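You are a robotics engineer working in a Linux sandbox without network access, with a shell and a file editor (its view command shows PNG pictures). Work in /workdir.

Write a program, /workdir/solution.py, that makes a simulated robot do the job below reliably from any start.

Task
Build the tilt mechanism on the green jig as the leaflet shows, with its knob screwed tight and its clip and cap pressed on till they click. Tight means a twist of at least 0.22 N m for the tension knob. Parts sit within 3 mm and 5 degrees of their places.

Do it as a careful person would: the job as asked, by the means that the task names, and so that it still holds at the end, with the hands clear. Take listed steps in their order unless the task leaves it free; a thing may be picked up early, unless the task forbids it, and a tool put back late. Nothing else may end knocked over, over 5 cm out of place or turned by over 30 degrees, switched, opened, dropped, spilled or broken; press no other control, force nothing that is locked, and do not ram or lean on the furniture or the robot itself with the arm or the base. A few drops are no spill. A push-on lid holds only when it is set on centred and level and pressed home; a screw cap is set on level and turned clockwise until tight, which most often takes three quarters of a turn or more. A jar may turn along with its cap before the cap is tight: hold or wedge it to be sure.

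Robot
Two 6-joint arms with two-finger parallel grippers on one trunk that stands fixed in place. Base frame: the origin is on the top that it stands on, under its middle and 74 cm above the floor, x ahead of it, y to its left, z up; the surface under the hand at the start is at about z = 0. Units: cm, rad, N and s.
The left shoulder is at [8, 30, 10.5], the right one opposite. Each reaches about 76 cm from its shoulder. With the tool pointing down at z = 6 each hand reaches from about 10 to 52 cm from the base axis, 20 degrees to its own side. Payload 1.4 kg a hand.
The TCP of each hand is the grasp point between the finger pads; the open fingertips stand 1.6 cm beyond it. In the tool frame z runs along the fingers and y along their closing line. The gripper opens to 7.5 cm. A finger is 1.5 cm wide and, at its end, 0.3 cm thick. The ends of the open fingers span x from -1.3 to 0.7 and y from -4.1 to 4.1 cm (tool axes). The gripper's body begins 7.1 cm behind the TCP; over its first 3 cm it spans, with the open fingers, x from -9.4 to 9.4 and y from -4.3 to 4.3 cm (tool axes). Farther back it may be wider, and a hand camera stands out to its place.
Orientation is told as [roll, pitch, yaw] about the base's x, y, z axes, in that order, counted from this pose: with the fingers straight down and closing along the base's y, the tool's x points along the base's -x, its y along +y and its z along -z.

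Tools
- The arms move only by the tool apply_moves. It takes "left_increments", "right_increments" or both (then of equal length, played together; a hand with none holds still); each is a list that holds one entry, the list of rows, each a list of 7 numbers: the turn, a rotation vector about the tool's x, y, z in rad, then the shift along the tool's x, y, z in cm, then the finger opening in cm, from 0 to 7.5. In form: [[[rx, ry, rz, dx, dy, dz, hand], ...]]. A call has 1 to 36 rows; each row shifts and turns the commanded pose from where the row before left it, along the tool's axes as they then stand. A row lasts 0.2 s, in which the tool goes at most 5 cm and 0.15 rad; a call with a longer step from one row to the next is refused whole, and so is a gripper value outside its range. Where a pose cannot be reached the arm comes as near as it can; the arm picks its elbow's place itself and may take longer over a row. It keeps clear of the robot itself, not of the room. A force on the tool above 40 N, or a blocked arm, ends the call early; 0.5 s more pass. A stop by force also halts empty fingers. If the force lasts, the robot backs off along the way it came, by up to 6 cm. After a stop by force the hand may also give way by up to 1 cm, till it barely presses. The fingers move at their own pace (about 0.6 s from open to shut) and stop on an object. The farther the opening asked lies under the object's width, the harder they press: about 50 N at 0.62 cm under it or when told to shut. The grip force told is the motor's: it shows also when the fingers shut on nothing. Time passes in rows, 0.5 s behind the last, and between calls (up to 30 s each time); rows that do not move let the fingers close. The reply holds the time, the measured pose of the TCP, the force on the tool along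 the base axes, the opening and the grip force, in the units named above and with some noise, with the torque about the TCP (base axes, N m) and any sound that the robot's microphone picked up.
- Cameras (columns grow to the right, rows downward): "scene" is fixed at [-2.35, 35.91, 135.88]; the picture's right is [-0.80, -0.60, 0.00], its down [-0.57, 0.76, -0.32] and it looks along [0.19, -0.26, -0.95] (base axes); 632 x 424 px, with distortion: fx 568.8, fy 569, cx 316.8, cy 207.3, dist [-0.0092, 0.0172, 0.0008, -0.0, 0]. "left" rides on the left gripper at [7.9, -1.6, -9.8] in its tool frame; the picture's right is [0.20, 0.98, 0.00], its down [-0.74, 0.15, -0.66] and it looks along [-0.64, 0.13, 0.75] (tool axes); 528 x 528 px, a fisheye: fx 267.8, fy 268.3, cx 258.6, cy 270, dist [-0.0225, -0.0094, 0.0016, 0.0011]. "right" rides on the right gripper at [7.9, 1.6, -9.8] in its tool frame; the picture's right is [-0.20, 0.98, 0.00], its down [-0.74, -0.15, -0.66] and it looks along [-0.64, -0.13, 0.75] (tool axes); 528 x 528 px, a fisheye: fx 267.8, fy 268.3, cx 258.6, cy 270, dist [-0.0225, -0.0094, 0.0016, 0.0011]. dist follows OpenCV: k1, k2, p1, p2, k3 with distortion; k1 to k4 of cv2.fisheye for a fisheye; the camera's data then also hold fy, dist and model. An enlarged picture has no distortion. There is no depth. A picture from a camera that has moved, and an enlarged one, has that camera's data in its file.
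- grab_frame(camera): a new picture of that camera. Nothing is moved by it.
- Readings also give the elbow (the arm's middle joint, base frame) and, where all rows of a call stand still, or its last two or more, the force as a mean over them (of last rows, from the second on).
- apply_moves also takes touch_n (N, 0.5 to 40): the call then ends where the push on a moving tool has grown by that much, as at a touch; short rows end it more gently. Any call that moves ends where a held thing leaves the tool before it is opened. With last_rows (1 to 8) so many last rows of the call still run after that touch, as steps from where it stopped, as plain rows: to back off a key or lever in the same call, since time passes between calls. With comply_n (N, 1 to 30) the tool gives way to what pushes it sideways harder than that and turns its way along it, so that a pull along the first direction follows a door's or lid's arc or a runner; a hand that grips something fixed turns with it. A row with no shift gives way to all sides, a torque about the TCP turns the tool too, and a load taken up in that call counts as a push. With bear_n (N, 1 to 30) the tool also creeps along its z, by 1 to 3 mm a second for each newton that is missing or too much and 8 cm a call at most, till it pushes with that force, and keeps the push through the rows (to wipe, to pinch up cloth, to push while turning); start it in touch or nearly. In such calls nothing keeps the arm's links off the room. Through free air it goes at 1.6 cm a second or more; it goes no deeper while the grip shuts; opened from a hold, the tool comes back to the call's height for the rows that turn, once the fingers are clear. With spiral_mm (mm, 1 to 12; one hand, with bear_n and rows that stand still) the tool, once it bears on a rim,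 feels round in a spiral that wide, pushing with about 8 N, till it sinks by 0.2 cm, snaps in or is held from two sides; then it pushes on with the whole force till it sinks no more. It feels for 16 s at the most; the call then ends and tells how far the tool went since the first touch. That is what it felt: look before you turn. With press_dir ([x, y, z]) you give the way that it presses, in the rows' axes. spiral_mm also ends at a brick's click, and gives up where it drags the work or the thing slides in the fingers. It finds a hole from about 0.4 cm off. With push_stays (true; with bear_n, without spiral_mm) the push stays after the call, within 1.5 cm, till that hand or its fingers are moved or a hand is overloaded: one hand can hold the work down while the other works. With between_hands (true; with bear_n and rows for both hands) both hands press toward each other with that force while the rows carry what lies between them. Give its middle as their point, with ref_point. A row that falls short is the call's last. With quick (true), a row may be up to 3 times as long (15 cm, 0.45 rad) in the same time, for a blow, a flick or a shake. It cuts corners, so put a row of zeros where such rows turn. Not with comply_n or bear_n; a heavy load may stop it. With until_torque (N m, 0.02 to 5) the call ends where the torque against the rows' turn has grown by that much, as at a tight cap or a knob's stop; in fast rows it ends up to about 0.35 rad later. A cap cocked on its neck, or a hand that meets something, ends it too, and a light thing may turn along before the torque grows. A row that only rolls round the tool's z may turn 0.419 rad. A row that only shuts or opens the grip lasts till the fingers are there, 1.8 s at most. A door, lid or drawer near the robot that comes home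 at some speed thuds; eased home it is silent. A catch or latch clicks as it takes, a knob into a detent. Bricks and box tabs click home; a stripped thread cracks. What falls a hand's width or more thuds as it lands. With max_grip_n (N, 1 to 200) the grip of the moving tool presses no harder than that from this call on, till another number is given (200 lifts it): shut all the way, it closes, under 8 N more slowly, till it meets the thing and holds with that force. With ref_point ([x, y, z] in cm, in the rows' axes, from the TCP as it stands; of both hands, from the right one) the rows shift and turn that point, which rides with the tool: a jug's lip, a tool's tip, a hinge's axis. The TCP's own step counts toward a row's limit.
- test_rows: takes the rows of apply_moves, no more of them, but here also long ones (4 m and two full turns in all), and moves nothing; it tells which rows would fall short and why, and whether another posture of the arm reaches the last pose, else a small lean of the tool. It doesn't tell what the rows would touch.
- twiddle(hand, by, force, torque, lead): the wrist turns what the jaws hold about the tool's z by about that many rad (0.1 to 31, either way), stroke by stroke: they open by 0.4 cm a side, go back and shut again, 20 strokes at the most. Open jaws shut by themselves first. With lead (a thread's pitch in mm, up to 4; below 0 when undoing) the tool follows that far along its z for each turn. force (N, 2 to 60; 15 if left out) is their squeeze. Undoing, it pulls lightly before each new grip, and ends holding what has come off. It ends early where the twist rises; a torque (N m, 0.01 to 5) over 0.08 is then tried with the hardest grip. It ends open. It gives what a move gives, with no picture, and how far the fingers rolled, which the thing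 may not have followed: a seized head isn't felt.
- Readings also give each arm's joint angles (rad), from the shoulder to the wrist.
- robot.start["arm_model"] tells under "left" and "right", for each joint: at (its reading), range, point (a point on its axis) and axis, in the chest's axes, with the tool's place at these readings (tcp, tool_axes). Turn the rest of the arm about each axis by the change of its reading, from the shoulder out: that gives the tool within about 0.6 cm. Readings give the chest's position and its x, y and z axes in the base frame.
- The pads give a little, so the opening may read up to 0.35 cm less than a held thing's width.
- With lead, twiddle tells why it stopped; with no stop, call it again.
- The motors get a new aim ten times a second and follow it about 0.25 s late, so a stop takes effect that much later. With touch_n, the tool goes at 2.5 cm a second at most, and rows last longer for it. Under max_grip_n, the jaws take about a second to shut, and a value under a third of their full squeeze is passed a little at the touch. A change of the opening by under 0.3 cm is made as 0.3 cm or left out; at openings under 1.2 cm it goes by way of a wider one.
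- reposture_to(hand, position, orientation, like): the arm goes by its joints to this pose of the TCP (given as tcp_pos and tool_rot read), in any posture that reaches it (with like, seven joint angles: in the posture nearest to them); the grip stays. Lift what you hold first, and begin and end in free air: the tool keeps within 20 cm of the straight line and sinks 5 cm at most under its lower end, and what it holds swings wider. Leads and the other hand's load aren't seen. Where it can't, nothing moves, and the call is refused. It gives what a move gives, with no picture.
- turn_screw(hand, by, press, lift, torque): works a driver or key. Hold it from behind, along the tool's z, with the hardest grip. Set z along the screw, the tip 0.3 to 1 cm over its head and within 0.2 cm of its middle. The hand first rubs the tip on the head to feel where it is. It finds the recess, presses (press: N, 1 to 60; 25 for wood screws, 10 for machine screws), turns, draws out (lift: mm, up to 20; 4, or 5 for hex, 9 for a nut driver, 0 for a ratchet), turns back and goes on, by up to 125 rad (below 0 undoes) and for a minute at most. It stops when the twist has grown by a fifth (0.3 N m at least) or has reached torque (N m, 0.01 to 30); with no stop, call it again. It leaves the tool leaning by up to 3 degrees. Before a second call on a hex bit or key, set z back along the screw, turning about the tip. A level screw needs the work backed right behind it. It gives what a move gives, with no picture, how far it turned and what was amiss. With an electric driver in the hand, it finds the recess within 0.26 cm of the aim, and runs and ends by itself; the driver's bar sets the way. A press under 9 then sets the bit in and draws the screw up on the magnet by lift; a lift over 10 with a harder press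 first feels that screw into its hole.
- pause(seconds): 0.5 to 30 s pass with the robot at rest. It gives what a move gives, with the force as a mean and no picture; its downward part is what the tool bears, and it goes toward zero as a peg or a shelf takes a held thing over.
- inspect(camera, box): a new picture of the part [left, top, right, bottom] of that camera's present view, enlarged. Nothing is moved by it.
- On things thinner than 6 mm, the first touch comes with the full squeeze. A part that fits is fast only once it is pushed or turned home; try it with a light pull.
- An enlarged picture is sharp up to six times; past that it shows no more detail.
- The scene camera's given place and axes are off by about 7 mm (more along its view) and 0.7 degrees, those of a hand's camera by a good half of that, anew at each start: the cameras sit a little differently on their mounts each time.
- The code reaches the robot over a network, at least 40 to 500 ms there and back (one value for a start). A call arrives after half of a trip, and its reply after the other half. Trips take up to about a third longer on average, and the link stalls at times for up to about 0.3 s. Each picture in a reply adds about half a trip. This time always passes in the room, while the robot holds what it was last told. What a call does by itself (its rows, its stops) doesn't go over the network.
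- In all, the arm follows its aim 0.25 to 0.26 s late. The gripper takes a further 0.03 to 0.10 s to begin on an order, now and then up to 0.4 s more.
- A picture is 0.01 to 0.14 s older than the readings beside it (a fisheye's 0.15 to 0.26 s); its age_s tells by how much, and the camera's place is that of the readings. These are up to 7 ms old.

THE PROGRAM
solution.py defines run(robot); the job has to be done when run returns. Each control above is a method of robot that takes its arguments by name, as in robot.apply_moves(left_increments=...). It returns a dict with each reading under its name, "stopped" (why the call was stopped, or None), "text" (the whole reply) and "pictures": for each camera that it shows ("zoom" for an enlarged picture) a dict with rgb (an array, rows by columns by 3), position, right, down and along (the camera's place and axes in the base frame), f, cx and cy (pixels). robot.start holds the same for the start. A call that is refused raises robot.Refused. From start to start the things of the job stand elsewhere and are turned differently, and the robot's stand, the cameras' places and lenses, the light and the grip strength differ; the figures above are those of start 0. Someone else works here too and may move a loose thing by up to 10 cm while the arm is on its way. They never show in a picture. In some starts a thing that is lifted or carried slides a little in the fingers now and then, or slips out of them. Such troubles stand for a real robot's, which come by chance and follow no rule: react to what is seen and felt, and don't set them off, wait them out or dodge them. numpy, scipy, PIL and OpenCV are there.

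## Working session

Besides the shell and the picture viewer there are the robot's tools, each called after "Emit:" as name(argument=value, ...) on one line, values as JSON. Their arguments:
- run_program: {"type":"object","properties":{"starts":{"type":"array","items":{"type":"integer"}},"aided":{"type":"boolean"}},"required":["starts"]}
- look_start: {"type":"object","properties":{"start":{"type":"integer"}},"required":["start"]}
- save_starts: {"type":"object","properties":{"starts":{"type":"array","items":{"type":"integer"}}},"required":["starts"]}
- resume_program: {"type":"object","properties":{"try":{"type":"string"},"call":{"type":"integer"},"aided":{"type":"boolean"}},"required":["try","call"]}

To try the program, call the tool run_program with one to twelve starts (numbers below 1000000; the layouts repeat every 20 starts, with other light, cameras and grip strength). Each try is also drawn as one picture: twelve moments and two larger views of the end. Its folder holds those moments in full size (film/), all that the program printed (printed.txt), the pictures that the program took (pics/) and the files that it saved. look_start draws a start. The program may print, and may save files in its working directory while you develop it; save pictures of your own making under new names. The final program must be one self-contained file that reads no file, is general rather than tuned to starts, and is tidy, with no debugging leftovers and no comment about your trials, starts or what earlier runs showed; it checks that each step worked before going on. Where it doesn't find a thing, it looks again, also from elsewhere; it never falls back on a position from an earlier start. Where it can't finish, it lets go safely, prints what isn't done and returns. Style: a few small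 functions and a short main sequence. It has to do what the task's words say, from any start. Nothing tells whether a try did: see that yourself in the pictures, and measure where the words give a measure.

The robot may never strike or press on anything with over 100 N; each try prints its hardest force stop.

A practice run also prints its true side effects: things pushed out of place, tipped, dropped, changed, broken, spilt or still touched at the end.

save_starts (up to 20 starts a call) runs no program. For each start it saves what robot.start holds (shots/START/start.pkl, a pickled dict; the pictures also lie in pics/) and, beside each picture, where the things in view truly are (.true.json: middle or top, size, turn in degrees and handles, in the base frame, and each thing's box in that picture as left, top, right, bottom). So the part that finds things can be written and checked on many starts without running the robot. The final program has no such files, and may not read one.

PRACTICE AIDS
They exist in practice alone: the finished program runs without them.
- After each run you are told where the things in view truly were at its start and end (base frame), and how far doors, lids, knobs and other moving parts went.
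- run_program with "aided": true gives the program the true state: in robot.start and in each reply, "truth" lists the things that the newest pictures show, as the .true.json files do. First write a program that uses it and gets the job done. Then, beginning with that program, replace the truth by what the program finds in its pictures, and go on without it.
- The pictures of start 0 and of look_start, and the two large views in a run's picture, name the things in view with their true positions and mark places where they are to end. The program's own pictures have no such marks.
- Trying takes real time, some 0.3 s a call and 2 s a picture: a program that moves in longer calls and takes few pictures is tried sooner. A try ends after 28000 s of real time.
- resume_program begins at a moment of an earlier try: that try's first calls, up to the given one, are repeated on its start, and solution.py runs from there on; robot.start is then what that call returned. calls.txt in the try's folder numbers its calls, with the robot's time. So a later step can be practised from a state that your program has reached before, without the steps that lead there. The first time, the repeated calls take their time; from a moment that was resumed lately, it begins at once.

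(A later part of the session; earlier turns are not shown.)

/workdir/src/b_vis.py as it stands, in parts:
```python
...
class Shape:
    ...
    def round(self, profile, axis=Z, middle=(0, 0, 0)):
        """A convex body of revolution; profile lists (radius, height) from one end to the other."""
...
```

View /workdir/pics/a.png

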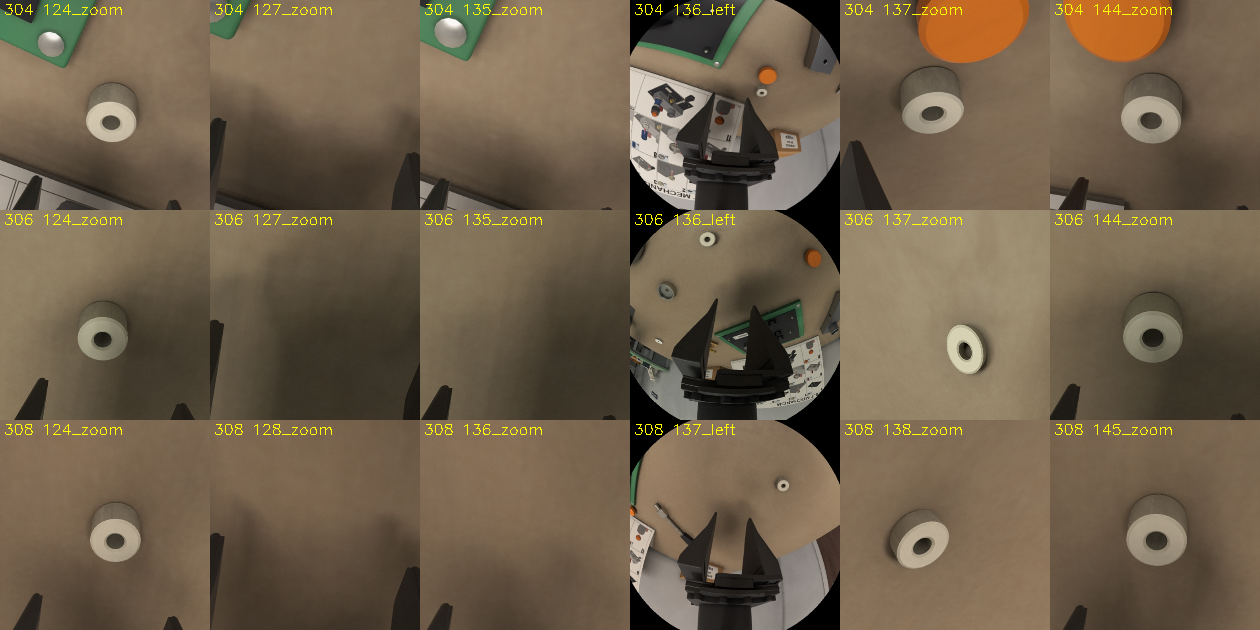

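Emit:
run_program(starts=[310,311,312,313,314,315,316,317,318,319])

```text
start 310: the program ran to its end; ended at 1086 s after 917 calls; force stops 0; side effects: none; picture: runs/047_start310/film.png
truly, at the start (base frame, cm): rubber stop middle [22.7, 30.0, 0.7], turned -92.0 degrees; height lever middle [49.1, 53.2, 0.7], turned 77.0 degrees; rocker housing middle [50.3, 40.9, 2.6], turned 8.0 degrees; pivot pin middle [44.5, -15.7, 2.6], turned -112.0 degrees; spring cup middle [34.3, -33.9, 0.6], turned -102.0 degrees; tension spring middle [21.7, -13.2, 2.0], turned 133.0 degrees; thrust disc middle [22.8, 8.6, 0.5], turned -171.0 degrees; pin clip middle [42.8, -20.3, 3.8], turned -112.0 degrees; tension knob middle [59.3, -19.4, 1.5], turned 76.0 degrees; knob cap middle [24.8, 15.6, 0.9], turned -63.0 degrees; pin rest middle [43.7, -18.1, 1.4], turned -112.0 degrees; mounting plate middle [41.4, 8.0, 6.6], turned -90.0 degrees; stock box middle [68.9, -38.0, 5.0], turned -92.0 degrees; tilt mechanism leaflet middle [65.7, 11.1, 13.3], turned -91.0 degrees; stock box middle [69.9, 55.0, 4.5], turned -87.0 degrees
truly, at the end (base frame, cm): height lever middle [35.9, 11.9, 2.0], turned -90.0 degrees; rocker housing middle [41.3, 8.0, 5.4], turned -90.0 degrees; pivot pin middle [41.5, 7.4, 3.9], turned -90.0 degrees; spring cup middle [41.3, 1.7, 6.0], turned -42.0 degrees; tension spring middle [41.2, 1.7, 7.7], turned 163.0 degrees; thrust disc middle [41.4, 1.7, 10.1], turned -156.0 degrees; pin clip middle [45.2, 7.4, 4.1], turned -89.0 degrees; tension knob middle [41.4, 1.7, 12.1], turned 62.0 degrees; knob cap middle [41.4, 1.7, 13.7], turned -92.0 degrees

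start 311: the program ran to its end; ended at 1146 s after 874 calls; force stops 0; side effects: none; picture: runs/047_start311/film.png
truly, at the start (base frame, cm): rubber stop middle [24.0, 16.2, 0.7], turned 6.0 degrees; height lever middle [33.6, 43.0, 0.7], turned -83.0 degrees; rocker housing middle [42.9, 33.2, 2.6], turned 3.0 degrees; pivot pin middle [26.7, -10.5, 2.6], turned -67.0 degrees; spring cup middle [44.4, -10.5, 0.6], turned -93.0 degrees; tension spring middle [53.3, -8.3, 2.0], turned -44.0 degrees; thrust disc middle [51.8, -24.4, 0.5], turned 41.0 degrees; pin clip middle [28.7, -14.9, 3.8], turned -67.0 degrees; tension knob middle [12.6, -14.8, 1.5], turned 31.0 degrees; knob cap middle [19.4, 30.6, 0.9], turned -54.0 degrees; pin rest middle [27.8, -12.7, 1.4], turned -67.0 degrees; mounting plate middle [41.4, 8.0, 6.6], turned -90.0 degrees; stock box middle [68.9, -38.0, 5.0], turned -92.0 degrees; tilt mechanism leaflet middle [66.8, 8.0, 13.3], turned -90.0 degrees; stock box middle [69.9, 55.0, 4.5], turned -87.0 degrees
truly, at the end (base frame, cm): height lever middle [35.8, 12.0, 2.0], turned -90.0 degrees; rocker housing middle [41.3, 8.1, 5.4], turned -90.0 degrees; pivot pin middle [41.5, 7.5, 3.9], turned -90.0 degrees; spring cup middle [41.4, 1.7, 6.0], turned -93.0 degrees; tension spring middle [41.4, 1.7, 7.7], turned -15.0 degrees; thrust disc middle [41.4, 1.8, 10.1], turned 87.0 degrees; pin clip middle [45.2, 7.5, 4.1], turned -91.0 degrees; tension knob middle [41.4, 1.8, 12.1], turned 101.0 degrees; knob cap middle [41.4, 1.8, 13.7], turned -126.0 degrees

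start 312: the program ran to its end; ended at 1175 s after 852 calls; force stops 0; side effects: none; picture: runs/047_start312/film.png
truly, at the start (base frame, cm): rubber stop middle [22.1, 6.1, 0.7], turned 156.0 degrees; height lever middle [38.7, 49.6, 0.7], turned -156.0 degrees; rocker housing middle [34.4, 31.2, 2.6], turned -173.0 degrees; pivot pin middle [23.0, -3.0, 2.6], turned -73.0 degrees; spring cup middle [20.9, -18.0, 0.6], turned 8.0 degrees; tension spring middle [51.6, -5.7, 2.0], turned 88.0 degrees; thrust disc middle [44.9, -9.2, 0.5], turned -110.0 degrees; pin clip middle [24.6, -7.6, 3.8], turned -73.0 degrees; tension knob middle [45.5, -25.1, 1.5], turned 129.0 degrees; knob cap middle [18.3, 13.9, 0.9], turned 130.0 degrees; mounting plate middle [41.4, 13.0, 6.6], turned -90.0 degrees; stock box middle [68.9, -33.0, 5.0], turned -92.0 degrees; tilt mechanism leaflet middle [66.8, 14.4, 13.3], turned -91.0 degrees; pin rest middle [23.9, -5.3, 1.4], turned -73.0 degrees; stock box middle [69.9, 60.0, 4.5], turned -87.0 degrees
truly, at the end (base frame, cm): height lever middle [36.0, 17.0, 2.0], turned -91.0 degrees; rocker housing middle [41.4, 13.1, 5.4], turned -90.0 degrees; pivot pin middle [41.5, 12.5, 3.9], turned -90.0 degrees; spring cup middle [41.4, 6.8, 6.0], turned 38.0 degrees; tension spring middle [41.5, 6.8, 7.7], turned 102.0 degrees; thrust disc middle [41.4, 6.8, 10.1], turned -109.0 degrees; pin clip middle [45.3, 12.4, 4.1], turned -91.0 degrees; tension knob middle [41.4, 6.8, 12.1], turned 154.0 degrees; knob cap middle [41.4, 6.8, 13.7], turned 100.0 degrees

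start 313: the program ran to its end; ended at 1356 s after 941 calls; force stops 0; side effects: none; picture: runs/047_start313/film.png
truly, at the start (base frame, cm): rubber stop middle [34.1, 26.2, 0.7], turned -14.0 degrees; height lever middle [18.3, 42.7, 0.7], turned 71.0 degrees; rocker housing middle [21.5, 31.5, 2.6], turned -10.0 degrees; pivot pin middle [34.9, -13.6, 2.6], turned -64.0 degrees; spring cup middle [22.9, -9.0, 0.6], turned -103.0 degrees; tension spring middle [43.8, -29.6, 2.0], turned 142.0 degrees; thrust disc middle [22.0, -22.9, 0.5], turned -24.0 degrees; pin clip middle [37.2, -17.9, 3.8], turned -64.0 degrees; tension knob middle [22.0, 5.3, 1.5], turned 97.0 degrees; knob cap middle [27.6, 13.3, 0.9], turned -117.0 degrees; pin rest middle [36.1, -15.7, 1.4], turned -64.0 degrees; mounting plate middle [41.4, 8.0, 6.6], turned -90.0 degrees; tilt mechanism leaflet middle [65.4, 11.9, 13.3], turned -92.0 degrees; stock box middle [68.9, -38.0, 5.0], turned -92.0 degrees; stock box middle [69.9, 55.0, 4.5], turned -87.0 degrees
truly, at the end (base frame, cm): height lever middle [36.0, 12.0, 2.0], turned -90.0 degrees; rocker housing middle [41.5, 8.1, 5.4], turned -90.0 degrees; pivot pin middle [41.6, 7.5, 3.9], turned -90.0 degrees; spring cup middle [41.4, 1.8, 6.0], turned -89.0 degrees; tension spring middle [41.5, 1.7, 7.7], turned 170.0 degrees; thrust disc middle [41.5, 1.8, 10.1], turned -10.0 degrees; pin clip middle [45.3, 7.5, 4.1], turned -90.0 degrees; tension knob middle [41.4, 1.8, 12.1], turned 62.0 degrees; knob cap middle [41.4, 1.8, 13.7], turned -103.0 degrees
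Trying again: the height lever has slipped out of the fingers.

start 314: the program ran to its end; ended at 1087 s after 784 calls; force stops 0; side effects: none; picture: runs/047_start314/film.png
truly, at the start (base frame, cm): rubber stop middle [29.0, 40.7, 0.7], turned -114.0 degrees; height lever middle [41.1, 32.7, 0.7], turned 34.0 degrees; rocker housing middle [12.0, 10.5, 2.6], turned -63.0 degrees; pivot pin middle [36.2, -10.3, 2.6], turned -89.0 degrees; spring cup middle [36.2, -35.9, 0.6], turned -45.0 degrees; tension spring middle [25.4, -5.1, 2.0], turned 54.0 degrees; thrust disc middle [49.6, -20.9, 0.5], turned -45.0 degrees; pin clip middle [36.4, -15.1, 3.8], turned -89.0 degrees; tension knob middle [21.2, -11.7, 1.5], turned -85.0 degrees; knob cap middle [27.7, 50.2, 0.9], turned 99.0 degrees; pin rest middle [36.4, -12.7, 1.4], turned -89.0 degrees; mounting plate middle [41.4, 8.0, 6.6], turned -90.0 degrees; tilt mechanism leaflet middle [66.4, 13.7, 13.3], turned -89.0 degrees; stock box middle [68.9, -38.0, 5.0], turned -92.0 degrees; stock box middle [69.9, 55.0, 4.5], turned -87.0 degrees
truly, at the end (base frame, cm): height lever middle [36.0, 11.9, 2.0], turned -90.0 degrees; rocker housing middle [41.5, 8.1, 5.4], turned -90.0 degrees; pivot pin middle [41.6, 7.4, 3.9], turned -90.0 degrees; spring cup middle [41.4, 1.7, 6.0], turned 16.0 degrees; tension spring middle [41.5, 1.7, 7.7], turned 39.0 degrees; thrust disc middle [41.5, 1.8, 10.1], turned -15.0 degrees; pin clip middle [45.3, 7.5, 4.1], turned -90.0 degrees; tension knob middle [41.4, 1.8, 12.1], turned -75.0 degrees; knob cap middle [41.4, 1.8, 13.7], turned 9.0 degrees

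start 315: the program ran to its end; ended at 1130 s after 802 calls; force stops 0; side effects: none; picture: runs/047_start315/film.png
truly, at the start (base frame, cm): rubber stop middle [37.7, 26.6, 0.7], turned -56.0 degrees; height lever middle [25.1, 39.6, 0.7], turned -96.0 degrees; rocker housing middle [37.4, 18.4, 2.6], turned -14.0 degrees; pivot pin middle [36.4, -25.0, 2.6], turned -82.0 degrees; spring cup middle [45.7, -23.8, 0.6], turned 75.0 degrees; tension spring middle [24.6, -21.9, 2.0], turned 50.0 degrees; thrust disc middle [23.0, -6.3, 0.5], turned -86.0 degrees; pin clip middle [37.1, -29.8, 3.8], turned -82.0 degrees; tension knob middle [47.8, -33.6, 1.5], turned -62.0 degrees; knob cap middle [15.6, 19.2, 0.9], turned 93.0 degrees; pin rest middle [36.8, -27.4, 1.4], turned -82.0 degrees; mounting plate middle [41.4, -2.0, 6.6], turned -90.0 degrees; stock box middle [69.9, 45.0, 4.5], turned -87.0 degrees; stock box middle [68.9, -48.0, 5.0], turned -92.0 degrees; tilt mechanism leaflet middle [65.1, 1.1, 13.3], turned -90.0 degrees
truly, at the end (base frame, cm): rubber stop middle [41.4, 5.4, 2.0], turned -79.0 degrees; height lever middle [35.9, 2.0, 2.0], turned -90.0 degrees; rocker housing middle [41.4, -2.0, 5.4], turned -90.0 degrees; pivot pin middle [41.5, -2.5, 3.9], turned -91.0 degrees; spring cup middle [41.3, -8.2, 6.0], turned 104.0 degrees; tension spring middle [41.3, -8.2, 7.7], turned 94.0 degrees; thrust disc middle [41.4, -8.3, 10.1], turned -131.0 degrees; pin clip middle [45.2, -2.5, 4.1], turned -91.0 degrees; tension knob middle [41.4, -8.2, 12.1], turned -28.0 degrees; knob cap middle [41.4, -8.2, 13.7], turned 33.0 degrees; pin rest middle [36.9, -27.5, 1.4], turned -82.0 degrees

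start 316: the program ran to its end; ended at 1288 s after 928 calls; force stops 0; side effects: none; picture: runs/047_start316/film.png
truly, at the start (base frame, cm): rubber stop middle [34.7, -8.0, 0.7], turned 47.0 degrees; height lever middle [47.8, 52.5, 0.7], turned 146.0 degrees; rocker housing middle [20.5, 47.2, 2.6], turned -158.0 degrees; pivot pin middle [44.2, -5.1, 2.6], turned -106.0 degrees; spring cup middle [29.8, -24.4, 0.6], turned -141.0 degrees; tension spring middle [19.6, -4.1, 2.0], turned -80.0 degrees; thrust disc middle [26.8, -10.7, 0.5], turned 19.0 degrees; pin clip middle [43.0, -9.8, 3.8], turned -106.0 degrees; tension knob middle [49.2, -23.3, 1.5], turned -81.0 degrees; knob cap middle [23.2, 25.9, 0.9], turned 32.0 degrees; mounting plate middle [41.4, 13.0, 6.6], turned -90.0 degrees; tilt mechanism leaflet middle [64.1, 20.6, 13.3], turned -85.0 degrees; pin rest middle [43.7, -7.5, 1.4], turned -106.0 degrees; stock box middle [68.9, -33.0, 5.0], turned -92.0 degrees; stock box middle [69.9, 60.0, 4.5], turned -87.0 degrees
truly, at the end (base frame, cm): height lever middle [35.9, 16.9, 2.0], turned -90.0 degrees; rocker housing middle [41.5, 13.0, 5.4], turned -90.0 degrees; pivot pin middle [41.5, 12.4, 3.9], turned -90.0 degrees; spring cup middle [41.4, 6.8, 6.0], turned -82.0 degrees; tension spring middle [41.4, 6.8, 7.7], turned -52.0 degrees; thrust disc middle [41.4, 6.8, 10.1], turned 62.0 degrees; pin clip middle [45.2, 12.4, 4.1], turned -90.0 degrees; tension knob middle [41.4, 6.7, 12.1], turned -73.0 degrees; knob cap middle [41.4, 6.7, 13.7], turned -30.0 degrees
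Trying again: the height lever is no longer under the hand.

start 317: the program ran to its end; ended at 1169 s after 845 calls; force stops 0; side effects: none; picture: runs/047_start317/film.png
truly, at the start (base frame, cm): rubber stop middle [24.7, 15.3, 0.7], turned -73.0 degrees; height lever middle [29.1, 38.8, 0.7], turned 46.0 degrees; rocker housing middle [46.7, 43.7, 2.6], turned -100.0 degrees; pivot pin middle [39.3, -14.2, 2.6], turned -96.0 degrees; spring cup middle [32.5, -31.4, 0.6], turned -116.0 degrees; tension spring middle [24.8, -4.8, 2.0], turned -136.0 degrees; thrust disc middle [46.5, -27.9, 0.5], turned 170.0 degrees; pin clip middle [38.9, -19.0, 3.8], turned -96.0 degrees; tension knob middle [9.7, -14.8, 1.5], turned 96.0 degrees; knob cap middle [48.8, 27.2, 0.9], turned -168.0 degrees; pin rest middle [39.2, -16.6, 1.4], turned -96.0 degrees; mounting plate middle [41.4, 8.0, 6.6], turned -90.0 degrees; stock box middle [68.9, -38.0, 5.0], turned -92.0 degrees; tilt mechanism leaflet middle [64.7, 7.7, 13.3], turned -89.0 degrees; stock box middle [69.9, 55.0, 4.5], turned -87.0 degrees
truly, at the end (base frame, cm): height lever middle [36.0, 11.9, 2.0], turned -90.0 degrees; rocker housing middle [41.4, 8.0, 5.4], turned -90.0 degrees; pivot pin middle [41.6, 7.4, 3.9], turned -90.0 degrees; spring cup middle [41.5, 1.8, 6.0], turned -71.0 degrees; tension spring middle [41.5, 1.8, 7.7], turned -105.0 degrees; thrust disc middle [41.5, 1.7, 10.1], turned -146.0 degrees; pin clip middle [45.3, 7.4, 4.1], turned -89.0 degrees; tension knob middle [41.5, 1.7, 12.1], turned 153.0 degrees; knob cap middle [41.5, 1.7, 13.7], turned -160.0 degrees
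Trying again: the height lever is no longer under the hand.
Trying again: the knob cap is no longer under the hand.

start 318: the program ran to its end; ended at 1238 s after 927 calls; force stops 0; side effects: none; picture: runs/047_start318/film.png
truly, at the start (base frame, cm): rubber stop middle [22.6, 0.0, 0.7], turned -137.0 degrees; height lever middle [48.6, 32.3, 0.7], turned 87.0 degrees; rocker housing middle [40.3, 42.0, 2.6], turned 158.0 degrees; pivot pin middle [42.9, -20.4, 2.6], turned -113.0 degrees; spring cup middle [24.1, -15.9, 0.6], turned -103.0 degrees; tension spring middle [66.0, -23.6, 2.0], turned -166.0 degrees; thrust disc middle [47.0, -33.8, 0.5], turned 15.0 degrees; pin clip middle [41.1, -24.9, 3.8], turned -113.0 degrees; tension knob middle [15.9, -40.0, 1.5], turned 10.0 degrees; knob cap middle [43.3, 15.5, 0.9], turned 27.0 degrees; pin rest middle [42.1, -22.7, 1.4], turned -113.0 degrees; mounting plate middle [41.4, -2.0, 6.6], turned -90.0 degrees; stock box middle [69.9, 45.0, 4.5], turned -87.0 degrees; stock box middle [68.9, -48.0, 5.0], turned -92.0 degrees; tilt mechanism leaflet middle [64.2, 2.0, 13.3], turned -95.0 degrees
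truly, at the end (base frame, cm): height lever middle [36.0, 2.1, 2.0], turned -90.0 degrees; rocker housing middle [41.5, -1.9, 5.4], turned -90.0 degrees; pivot pin middle [41.6, -2.5, 3.9], turned -91.0 degrees; spring cup middle [41.5, -8.2, 6.0], turned -103.0 degrees; tension spring middle [41.6, -8.1, 7.7], turned -151.0 degrees; thrust disc middle [41.5, -8.2, 10.1], turned 45.0 degrees; pin clip middle [45.3, -2.5, 4.1], turned -90.0 degrees; tension knob middle [41.4, -8.2, 12.1], turned 92.0 degrees; knob cap middle [41.4, -8.2, 13.7], turned -3.0 degrees
Trying again: the spring cup has slipped out of the fingers.

start 319: the program ran to its end; ended at 1203 s after 916 calls; force stops 0; side effects: none; picture: runs/047_start319/film.png
truly, at the start (base frame, cm): rubber stop middle [28.5, 40.1, 0.7], turned 52.0 degrees; height lever middle [32.1, 51.0, 0.7], turned -137.0 degrees; rocker housing middle [17.1, -0.8, 2.6], turned -166.0 degrees; pivot pin middle [40.6, -14.3, 2.6], turned -88.0 degrees; spring cup middle [51.5, -27.3, 0.6], turned 42.0 degrees; tension spring middle [31.4, -30.1, 2.0], turned 85.0 degrees; thrust disc middle [9.2, -15.6, 0.5], turned 42.0 degrees; pin clip middle [40.9, -19.2, 3.8], turned -88.0 degrees; tension knob middle [28.5, -36.9, 1.5], turned 21.0 degrees; pin rest middle [40.8, -16.8, 1.4], turned -88.0 degrees; tilt mechanism leaflet middle [59.8, 14.2, 13.3], turned -92.0 degrees; stock box middle [63.9, -43.0, 5.0], turned -92.0 degrees; mounting plate middle [36.4, 3.0, 6.6], turned -90.0 degrees; stock box middle [64.9, 50.0, 4.5], turned -87.0 degrees
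truly, at the end (base frame, cm): height lever middle [30.9, 7.0, 2.0], turned -90.0 degrees; rocker housing middle [36.4, 3.1, 5.4], turned -90.0 degrees; pivot pin middle [36.5, 2.5, 3.9], turned -91.0 degrees; spring cup middle [36.4, -3.2, 6.0], turned 117.0 degrees; tension spring middle [36.5, -3.3, 7.7], turned 135.0 degrees; thrust disc middle [36.4, -3.2, 10.1], turned 58.0 degrees; pin clip middle [40.2, 2.5, 4.1], turned -90.0 degrees; tension knob middle [36.4, -3.2, 12.1], turned 19.0 degrees; knob cap middle [36.4, -3.2, 13.7], turned 176.0 degrees
```

```bash
cd /workdir/runs; cp ../solution.py ../dev/final_a.py; tail -135 047_start318/calls.txt | awk '{printf "%s %s %s; ", $1,$2,$4}'; echo; ls 047_start318/pics | grep png | sort -n | tail -22 | tr '\n' ' '; echo; for s in 240 252 258; do echo $s; grep "twist\|turned\|stroke" 037_start$s/notes.txt | tail -9 | cut -c1-150; done
```

```text
793 991.5 apply_moves; 794 996.2 apply_moves; 795 997.8 apply_moves; 796 1002.3 apply_moves; 797 1003.2 apply_moves; 798 1004.3 apply_moves; 799 1009.0 apply_moves; 800 1010.5 apply_moves; 801 1015.0 apply_moves; 802 1015.9 apply_moves; 803 1017.0 apply_moves; 804 1021.7 apply_moves; 805 1023.3 apply_moves; 806 1027.8 apply_moves; 807 1028.6 apply_moves; 808 1029.5 apply_moves; 809 1034.2 apply_moves; 810 1035.8 apply_moves; 811 1040.3 apply_moves; 812 1041.2 apply_moves; 813 1042.2 apply_moves; 814 1046.9 apply_moves; 815 1048.5 apply_moves; 816 1053.0 apply_moves; 817 1053.9 apply_moves; 818 1055.0 apply_moves; 819 1059.7 apply_moves; 820 1061.3 apply_moves; 821 1065.8 apply_moves; 822 1066.8 apply_moves; 823 1067.9 apply_moves; 824 1072.6 apply_moves; 825 1074.2 apply_moves; 826 1078.8 apply_moves; 827 1079.7 apply_moves; 828 1080.7 apply_moves; 829 1085.6 apply_moves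; 830 1087.2 apply_moves; 831 1091.7 apply_moves; 832 1092.6 apply_moves; 833 1093.7 apply_moves; 834 1098.3 apply_moves; 835 1099.9 apply_moves; 836 1104.4 apply_moves; 837 1105.3 apply_moves; 838 1106.4 apply_moves; 839 1111.1 apply_moves; 840 1112.7 apply_moves; 841 1117.2 apply_moves; 842 1118.2 apply_moves; 843 1119.3 apply_moves; 844 1124.0 apply_moves; 845 1125.6 apply_moves; 846 1130.1 apply_moves; 847 1131.0 apply_moves; 848 1132.0 apply_moves; 849 1136.7 apply_moves; 850 1138.3 apply_moves; 851 1143.1 apply_moves; 852 1144.0 apply_moves; 853 1145.1 pause; 854 1146.0 apply_moves; 855 1147.2 pause; 856 1148.0 apply_moves; 857 1149.2 pause; 858 1150.1 apply_moves; 859 1151.2 apply_moves; 860 1152.7 apply_moves; 861 1159.8 apply_moves; 862 1160.9 pause; 863 1161.1 grab_frame; 864 1162.2 test_rows; 865 1162.4 test_rows; 866 1163.5 apply_moves; 867 1169.4 apply_moves; 868 1170.6 pause; 869 1170.7 inspect; 870 1172.5 apply_moves; 871 1173.7 pause; 872 1173.8 inspect; 873 1175.2 apply_moves; 874 1176.0 apply_moves; 875 1176.9 apply_moves; 876 1177.8 apply_moves; 877 1179.0 pause; 878 1179.2 inspect; 879 1180.5 apply_moves; 880 1181.7 pause; 881 1182.8 apply_moves; 882 1184.0 pause; 883 1184.2 inspect; 884 1188.8 apply_moves; 885 1189.7 apply_moves; 886 1190.9 pause; 887 1191.0 grab_frame; 888 1191.3 inspect; 889 1192.7 apply_moves; 890 1193.6 apply_moves; 891 1194.5 apply_moves; 892 1195.5 apply_moves; 893 1196.4 apply_moves; 894 1197.3 apply_moves; 895 1198.2 apply_moves; 896 1199.0 apply_moves; 897 1199.9 apply_moves; 898 1200.8 apply_moves; 899 1201.7 apply_moves; 900 1202.5 apply_moves; 901 1203.6 apply_moves; 902 1204.8 pause; 903 1205.0 grab_frame; 904 1205.2 inspect; 905 1206.7 apply_moves; 906 1207.7 apply_moves; 907 1209.4 apply_moves; 908 1210.7 apply_moves;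 909 1212.0 apply_moves; 910 1212.9 apply_moves; 911 1213.8 apply_moves; 912 1214.7 apply_moves; 913 1215.6 apply_moves; 914 1216.5 apply_moves; 915 1217.4 apply_moves; 916 1218.3 apply_moves; 917 1219.3 apply_moves; 918 1220.3 apply_moves; 919 1221.1 apply_moves; 920 1222.1 apply_moves; 921 1223.0 apply_moves; 922 1223.9 apply_moves; 923 1225.0 apply_moves; 924 1226.7 apply_moves; 925 1228.1 apply_moves; 926 1236.0 apply_moves; 927 1237.8 apply_moves; 
782_zoom.png 788_zoom.png 791_scene.png 797_zoom.png 798_right.png 799_zoom.png 802_zoom.png 806_zoom.png 811_zoom.png 815_right.png 816_zoom.png 828_right.png 829_zoom.png 916_scene.png 922_zoom.png 925_zoom.png 931_zoom.png 936_zoom.png 940_left.png 941_zoom.png 956_left.png 957_zoom.png 
240
 803 turned True [0.27 -0.28 0.06] [-0.18 -0.42 -0.48 0.29 0.00 -0.29] 4.75
 808 turned True [-0.27 0.55 0.05] [-0.20 -0.77 -0.95 0.31 -0.00 -0.18] 4.54
 813 turned True [0.02 0.11 0.05] [-0.30 -0.40 -0.30 0.31 -0.08 -0.21] 4.46
 818 turned True [0.10 0.01 0.03] [-0.49 -0.38 -0.49 0.30 -0.04 -0.25] 4.68
 823 turned False [-0.01 0.04 -0.19] [0.00 0.00 0.00 0.00 0.00 0.00] 4.79
 825    twist [0.29 0.05 0.30] [0.22 -0.33 -3.12 0.23 -0.00 -0.21] 4.79
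 827    twist [0.30 0.12 0.46] [0.23 -0.45 -3.82 0.23 -0.02 -0.21] 4.79
 829    twist [0.42 0.15 0.55] [0.23 -0.45 -3.92 0.22 -0.02 -0.20] 4.79
 831    twist [0.41 0.16 0.61] [0.46 -0.51 -4.21 0.23 -0.03 -0.20] 4.79
252
 794 turned True [-1.42 0.07 0.13] [-0.68 1.75 -1.13 0.07 -0.12 -0.74] 4.43
 799 turned True [-1.13 0.08 0.07] [-0.86 1.10 -0.41 0.20 -0.13 -0.68] 4.51
 804 turned True [-0.91 -0.06 0.09] [-0.77 1.50 -0.30 0.14 -0.09 -0.68] 4.72
 809 turned False [-0.36 -0.01 -0.17] [0.00 0.00 0.00 0.00 0.00 0.00] 4.75
 811    twist [-0.34 -0.05 0.18] [0.57 0.59 -2.40 0.15 0.13 -0.44] 4.75
 813    twist [-0.36 -0.03 0.39] [0.73 0.56 -3.05 0.14 0.13 -0.43] 4.75
 815    twist [-0.33 -0.10 0.45] [0.70 0.71 -3.68 0.17 0.12 -0.44] 4.75
 817    twist [-0.31 0.03 0.52] [0.75 0.66 -3.74 0.17 0.13 -0.48] 4.75
 819    twist [-0.13 0.09 0.58] [0.93 0.56 -4.13 0.17 0.11 -0.48] 4.75
258
 851 turned False [0.26 -0.46 -0.36] [0.00 0.00 0.00 0.00 0.00 0.00] 4.80
 853    twist [-0.09 0.01 0.10] [-0.16 0.60 -2.28 -0.06 -0.01 -0.19] 4.80
 855    twist [0.14 -0.23 0.44] [-0.14 0.84 -3.75 0.03 -0.07 -0.17] 4.80
 857    twist [0.00 -0.11 0.44] [-0.12 0.96 -3.62 0.03 0.03 -0.16] 4.77
 859    twist [-0.03 0.07 0.23] [-0.07 0.68 -2.57 0.10 0.01 -0.12] 4.74
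 861    twist [-0.06 0.33 0.06] [-0.53 0.23 -1.58 0.13 -0.11 -0.12] 4.62
 866 turned False [0.18 -0.49 -0.35] [0.00 0.00 0.00 0.00 0.00 0.00] 4.77
 868    twist [-0.07 0.01 0.27] [-0.28 0.99 -2.96 -0.01 -0.05 -0.26] 4.77
 870    twist [-0.01 0.01 0.67] [-0.39 1.37 -4.58 0.01 -0.02 -0.24] 4.77
```

```bash
cd /workdir; cat > solution.py <<'E'
import numpy as np
from scipy.spatial.transform import Rotation
def run(robot):
    def tell(tag):
        r=robot.pause(seconds=0.5); g=robot.grab_frame(camera='right')
        k=[t for t in g.get('truth') or [] if t['name']=='tension knob']
        print(tag,'torque',r['right_wrist_torque'],'force',r['right_ft_force'],'yaw',round(np.degrees(r['right_tool_rot'][2]),1),'w',r['right_grip_width'],k and (k[0]['yaw'],k[0]['centre'][2]))
        return r
    r=tell('start')
    def turn(a):
        R=Rotation.from_euler('xyz',r['right_tool_rot']).as_matrix()@np.diag([-1.,1,-1])
        return robot.apply_moves(right_increments=[[[*(R.T@[0,0,a]).round(4).tolist(),0,0,0,0]]],ref_point=[0.2,0,1.6])
    for i in range(2): turn(0.04); r=tell('back')
    for i in range(9): turn(-0.04); r=tell('on')
E
```

```text
(no output)
```

Emit:
resume_program(try="047_start318", call=857, aided=true)

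```text
start 318: the program ran to its end; ended at 1176 s after 35 calls; force stops 0; side effects: tm knob is still touched; picture: runs/048_start318/film.png
truly, at the start (base frame, cm): rubber stop middle [22.6, 0.0, 0.7], turned -137.0 degrees; height lever middle [48.6, 32.3, 0.7], turned 87.0 degrees; rocker housing middle [40.3, 42.0, 2.6], turned 158.0 degrees; pivot pin middle [42.9, -20.4, 2.6], turned -113.0 degrees; spring cup middle [24.1, -15.9, 0.6], turned -103.0 degrees; tension spring middle [66.0, -23.6, 2.0], turned -166.0 degrees; thrust disc middle [47.0, -33.8, 0.5], turned 15.0 degrees; pin clip middle [41.1, -24.9, 3.8], turned -113.0 degrees; tension knob middle [15.9, -40.0, 1.5], turned 10.0 degrees; knob cap middle [43.3, 15.5, 0.9], turned 27.0 degrees; pin rest middle [42.1, -22.7, 1.4], turned -113.0 degrees; mounting plate middle [41.4, -2.0, 6.6], turned -90.0 degrees; stock box middle [69.9, 45.0, 4.5], turned -87.0 degrees; stock box middle [68.9, -48.0, 5.0], turned -92.0 degrees; tilt mechanism leaflet middle [64.2, 2.0, 13.3], turned -95.0 degrees
truly, at the end (base frame, cm): height lever middle [35.9, 2.1, 2.0], turned -91.0 degrees; rocker housing middle [41.4, -1.9, 5.4], turned -91.0 degrees; pivot pin middle [41.5, -2.5, 3.9], turned -91.0 degrees; spring cup middle [41.4, -8.2, 6.0], turned -104.0 degrees; tension spring middle [41.5, -8.1, 7.7], turned -152.0 degrees; thrust disc middle [41.4, -8.2, 10.1], turned 44.0 degrees; pin clip middle [45.2, -2.5, 4.1], turned -90.0 degrees; tension knob middle [41.4, -8.2, 12.1], turned 78.0 degrees; knob cap middle [43.3, 15.5, 0.9], turned 27.0 degrees; mounting plate middle [41.4, -2.0, 6.6], turned -90.0 degrees; pin rest middle [42.0, -22.8, 1.4], turned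 -112.0 degrees; tilt mechanism leaflet middle [64.2, 2.0, 13.3], turned -95.0 degrees
start torque [0.16, -0.06, 0.52] force [-2.7, -4.3, 2.0] yaw -36.3 w 4.72 (92.0, 12.1)
back torque [-0.2, 0.29, 0.1] force [3.4, 3.1, 8.5] yaw -36.2 w 4.69 (92.0, 12.1)
back torque [-0.06, 0.1, -0.16] force [1.3, 2.0, 7.7] yaw -35.6 w 4.69 (92.0, 12.1)
on torque [0.3, -0.29, 0.28] force [1.3, 0.3, 7.7] yaw -35.5 w 4.69 (92.0, 12.1)
on torque [-0.11, 0.27, 0.44] force [0.8, 0.3, 6.8] yaw -36.3 w 4.69 (91.0, 12.1)
on torque [-0.08, 0.31, 0.49] force [0.1, -1.9, 3.1] yaw -38.2 w 4.69 (89.0, 12.1)
on torque [-0.07, 0.32, 0.51] force [-2.7, -4.7, 0.5] yaw -40.1 w 4.69 (87.0, 12.1)
on torque [0.12, 0.01, 0.66] force [-4.2, -5.2, 0.4] yaw -42.1 w 4.69 (85.0, 12.1)
on torque [-0.03, 0.16, 0.66] force [-0.6, -2.7, 0.7] yaw -43.9 w 4.69 (84.0, 12.1)
on torque [-0.01, 0.21, 0.77] force [-4.3, -4.8, 0.0] yaw -45.9 w 4.72 (81.0, 12.1)
on torque [0.26, -0.03, 0.97] force [-3.7, -6.0, -0.2] yaw -47.9 w 4.72 (79.0, 12.1)
on torque [-0.04, 0.3, 0.91] force [-3.1, -5.1, 0.1] yaw -49.7 w 4.72 (78.0, 12.1)
```

```bash
cd /workdir; cp solution.py dev/probe_knob.py; cp dev/final_a.py solution.py; cmp solution.py runs/047_start318/solution.py && echo restored
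```

```text
restored
```

```bash
cd /workdir; cat > solution.py <<'E'
import numpy as np
from scipy.spatial.transform import Rotation
def run(robot):
    def tell(tag):
        r=robot.pause(seconds=0.5); g=robot.grab_frame(camera='right')
        k=[t for t in g.get('truth') or [] if t['name']=='tension knob']
        print(tag,r['right_wrist_torque'][2],round(np.degrees(r['right_tool_rot'][2]),1),r['right_grip_width'],k and k[0]['yaw'],end=' | ')
        return r
    r=tell('start')
    def turn(a):
        R=Rotation.from_euler('xyz',r['right_tool_rot']).as_matrix()@np.diag([-1.,1,-1])
        x=robot.apply_moves(right_increments=[[[*(R.T@[0,0,a]).round(4).tolist(),0,0,0,0]]],ref_point=[0.2,0,1.6])
        for l in x['text'].split('\n'):
            if 'heard' in l or 'reach' in l or 'stopped' in l: print(l[:80],end=' ')
    for i in range(13): turn(0.07); r=tell('b')
    print()
    for i in range(28): turn(-0.07); r=tell('f')
E
```

```text
(no output)
```

Emit:
resume_program(try="047_start318", call=857, aided=true)

```text
start 318: the program ran to its end; ended at 1247 s after 125 calls; force stops 0; side effects: tm knob is still touched; picture: runs/049_start318/film.png
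truly, at the start (base frame, cm): rubber stop middle [22.6, 0.0, 0.7], turned -137.0 degrees; height lever middle [48.6, 32.3, 0.7], turned 87.0 degrees; rocker housing middle [40.3, 42.0, 2.6], turned 158.0 degrees; pivot pin middle [42.9, -20.4, 2.6], turned -113.0 degrees; spring cup middle [24.1, -15.9, 0.6], turned -103.0 degrees; tension spring middle [66.0, -23.6, 2.0], turned -166.0 degrees; thrust disc middle [47.0, -33.8, 0.5], turned 15.0 degrees; pin clip middle [41.1, -24.9, 3.8], turned -113.0 degrees; tension knob middle [15.9, -40.0, 1.5], turned 10.0 degrees; knob cap middle [43.3, 15.5, 0.9], turned 27.0 degrees; pin rest middle [42.1, -22.7, 1.4], turned -113.0 degrees; mounting plate middle [41.4, -2.0, 6.6], turned -90.0 degrees; stock box middle [69.9, 45.0, 4.5], turned -87.0 degrees; stock box middle [68.9, -48.0, 5.0], turned -92.0 degrees; tilt mechanism leaflet middle [64.2, 2.0, 13.3], turned -95.0 degrees
truly, at the end (base frame, cm): height lever middle [36.0, 2.1, 2.0], turned -90.0 degrees; rocker housing middle [41.5, -1.9, 5.4], turned -91.0 degrees; pivot pin middle [41.6, -2.5, 3.9], turned -90.0 degrees; spring cup middle [41.5, -8.1, 6.0], turned -104.0 degrees; tension spring middle [41.5, -8.1, 7.7], turned -152.0 degrees; thrust disc middle [41.5, -8.2, 10.1], turned 44.0 degrees; pin clip middle [45.3, -2.5, 4.1], turned -90.0 degrees; tension knob middle [41.4, -8.2, 12.1], turned 66.0 degrees; knob cap middle [43.3, 15.5, 0.9], turned 27.0 degrees; mounting plate middle [41.4, -2.0, 6.6], turned -90.0 degrees; pin rest middle [42.0, -22.8, 1.4], turned -112.0 degrees; tilt mechanism leaflet middle [64.2, 2.0, 13.3], turned -95.0 degrees
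start 0.52 -36.3 4.72 92.0 | b -0.11 -35.5 4.69 92.0 | b -0.18 -32.7 4.62 92.0 | b -0.22 -28.3 4.48 92.0 | b -0.49 -26.1 4.44 93.0 | b -0.43 -21.7 4.44 97.0 | b -0.31 -17.6 4.44 101.0 | b -0.37 -12.9 4.44 105.0 | b -0.26 -9.0 4.44 109.0 | b -0.24 -4.5 4.44 114.0 | b -0.21 0.5 4.44 118.0 | b -0.19 4.7 4.44 123.0 | b -0.17 9.0 4.44 127.0 | b -0.15 13.5 4.44 131.0 | 
f 0.1 11.4 4.44 129.0 | f 0.13 6.9 4.44 125.0 | f 0.21 2.2 4.44 120.0 | f 0.2 -1.5 4.44 117.0 | f 0.26 -5.5 4.44 112.0 | f 0.26 -9.8 4.44 108.0 | f 0.31 -13.7 4.44 104.0 | f 0.4 -17.5 4.44 100.0 | f 0.46 -21.4 4.44 97.0 | f 0.5 -24.6 4.44 93.0 | f 0.65 -28.6 4.44 89.0 | f 0.68 -31.6 4.44 87.0 | f 0.69 -35.2 4.48 83.0 | f 0.86 -38.5 4.48 80.0 | f 0.86 -42.1 4.51 77.0 | f 1.14 -45.1 4.51 74.0 | f 1.18 -48.6 4.55 71.0 | f 1.27 -52.1 4.58 70.0 | f 0.9 -54.0 4.65 69.0 | f 1.22 -55.5 4.65 69.0 | f 0.9 -58.3 4.69 68.0 | right hand out of reach, approached as far as the arm can: row 1 (row 1: joint 4 f 0.9 -58.5 4.69 68.0 | right hand out of reach, approached as far as the arm can: row 1 (row 1: joint 4 f 1.05 -60.3 4.69 67.0 | f 1.06 -60.5 4.69 67.0 | f 1.19 -63.1 4.72 67.0 | f 0.96 -65.4 4.72 67.0 | f 0.88 -69.1 4.76 66.0 | f 0.99 -69.7 4.76 66.0 |
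```

```bash
cd /workdir; cp solution.py dev/probe_knob.py; cp dev/final_a.py solution.py; cmp solution.py runs/047_start318/solution.py && echo restored
```

```text
restored
```

```bash
cd /workdir; python3 - <<'E'
import cv2,numpy as np,glob
ims=[]
for s in range(310,320):
    im=cv2.imread(sorted(glob.glob(f'runs/047_start{s}/film/*.png'))[-1]); t=cv2.resize(im,(400,268),interpolation=cv2.INTER_AREA); cv2.putText(t,str(s),(5,260),0,0.7,(0,255,255),2); ims.append(t)
ims+= [np.zeros_like(ims[0])]*2
cv2.imwrite('pics/a.png',np.vstack([np.hstack(ims[i:i+3]) for i in (0,3,6,9)]))
E
cmp solution.py runs/046_start300/solution.py && cmp solution.py runs/047_start319/solution.py && echo "same as tested"; python3 -c "import solution; print(solution.run)"; grep -n "open(\|pickle\|truth\|note(\|#.*start" solution.py; grep -c "Stopped\|While clearing" runs/04[67]_start*/printed.txt | grep -v ":0"; tail -16 solution.py
```

```text
same as tested
<function run at 0x7f304b6f9940>
        except (Trouble, robot.Refused) as trouble:
            print(f"While clearing the hands: {trouble}.")


def run(robot):
    cell, todo = Cell(robot), list(PARTS)
    try:
        prepare(cell)
        while todo:
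            for other in in_the_way(cell, todo[0]):
                persist(cell, put_aside, other)
            persist(cell, build_in, todo[0])
            todo.pop(0)
    except (Trouble, robot.Refused) as trouble:
        print(f"Stopped: {trouble}. Not fitted: {', '.join(part.name for part in todo)}.")
    stand_clear(robot, cell)
```

View /workdir/pics/a.png

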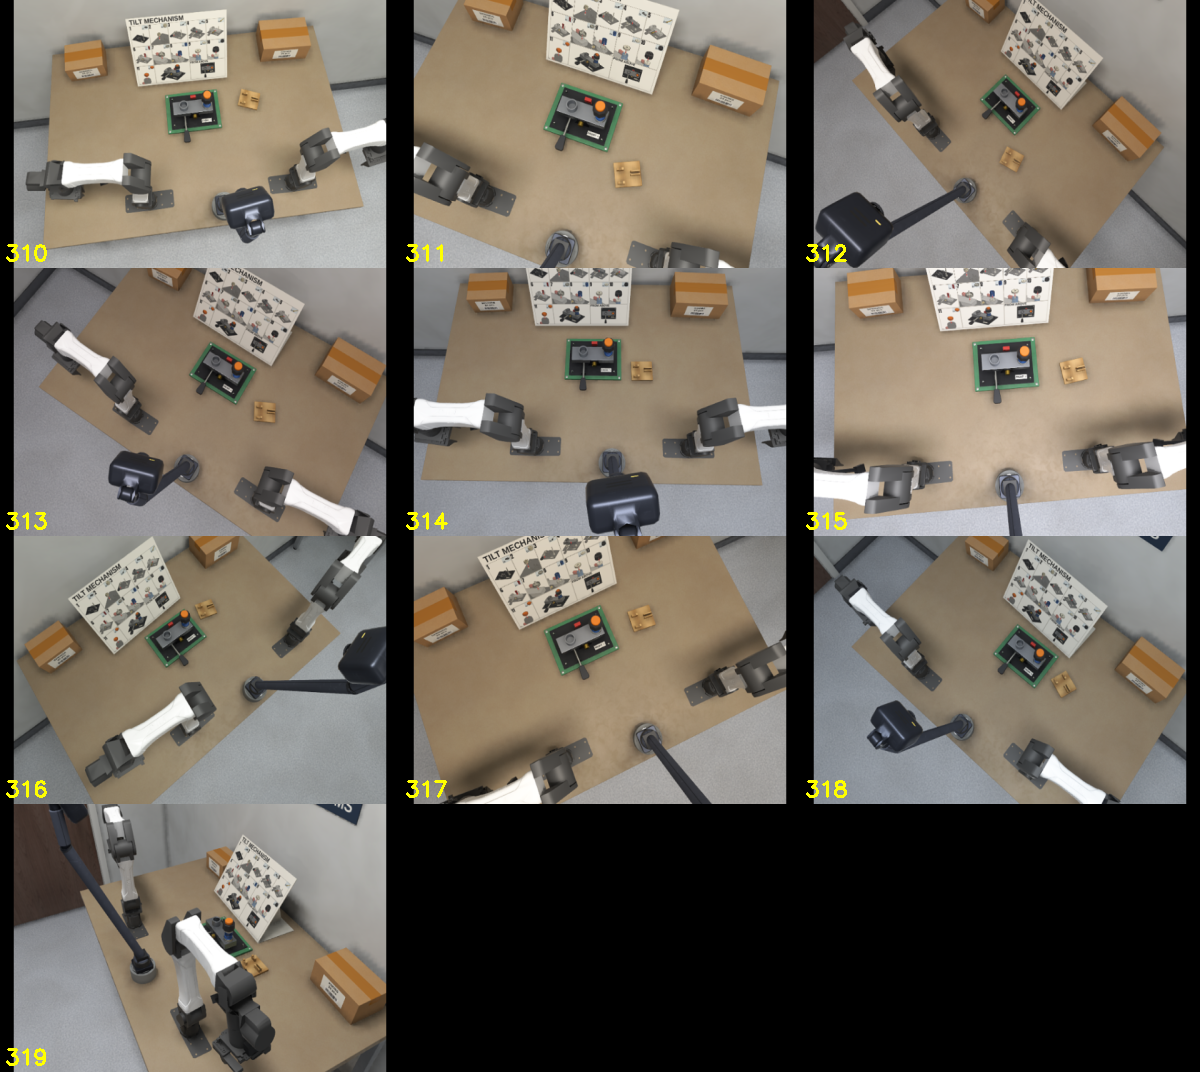

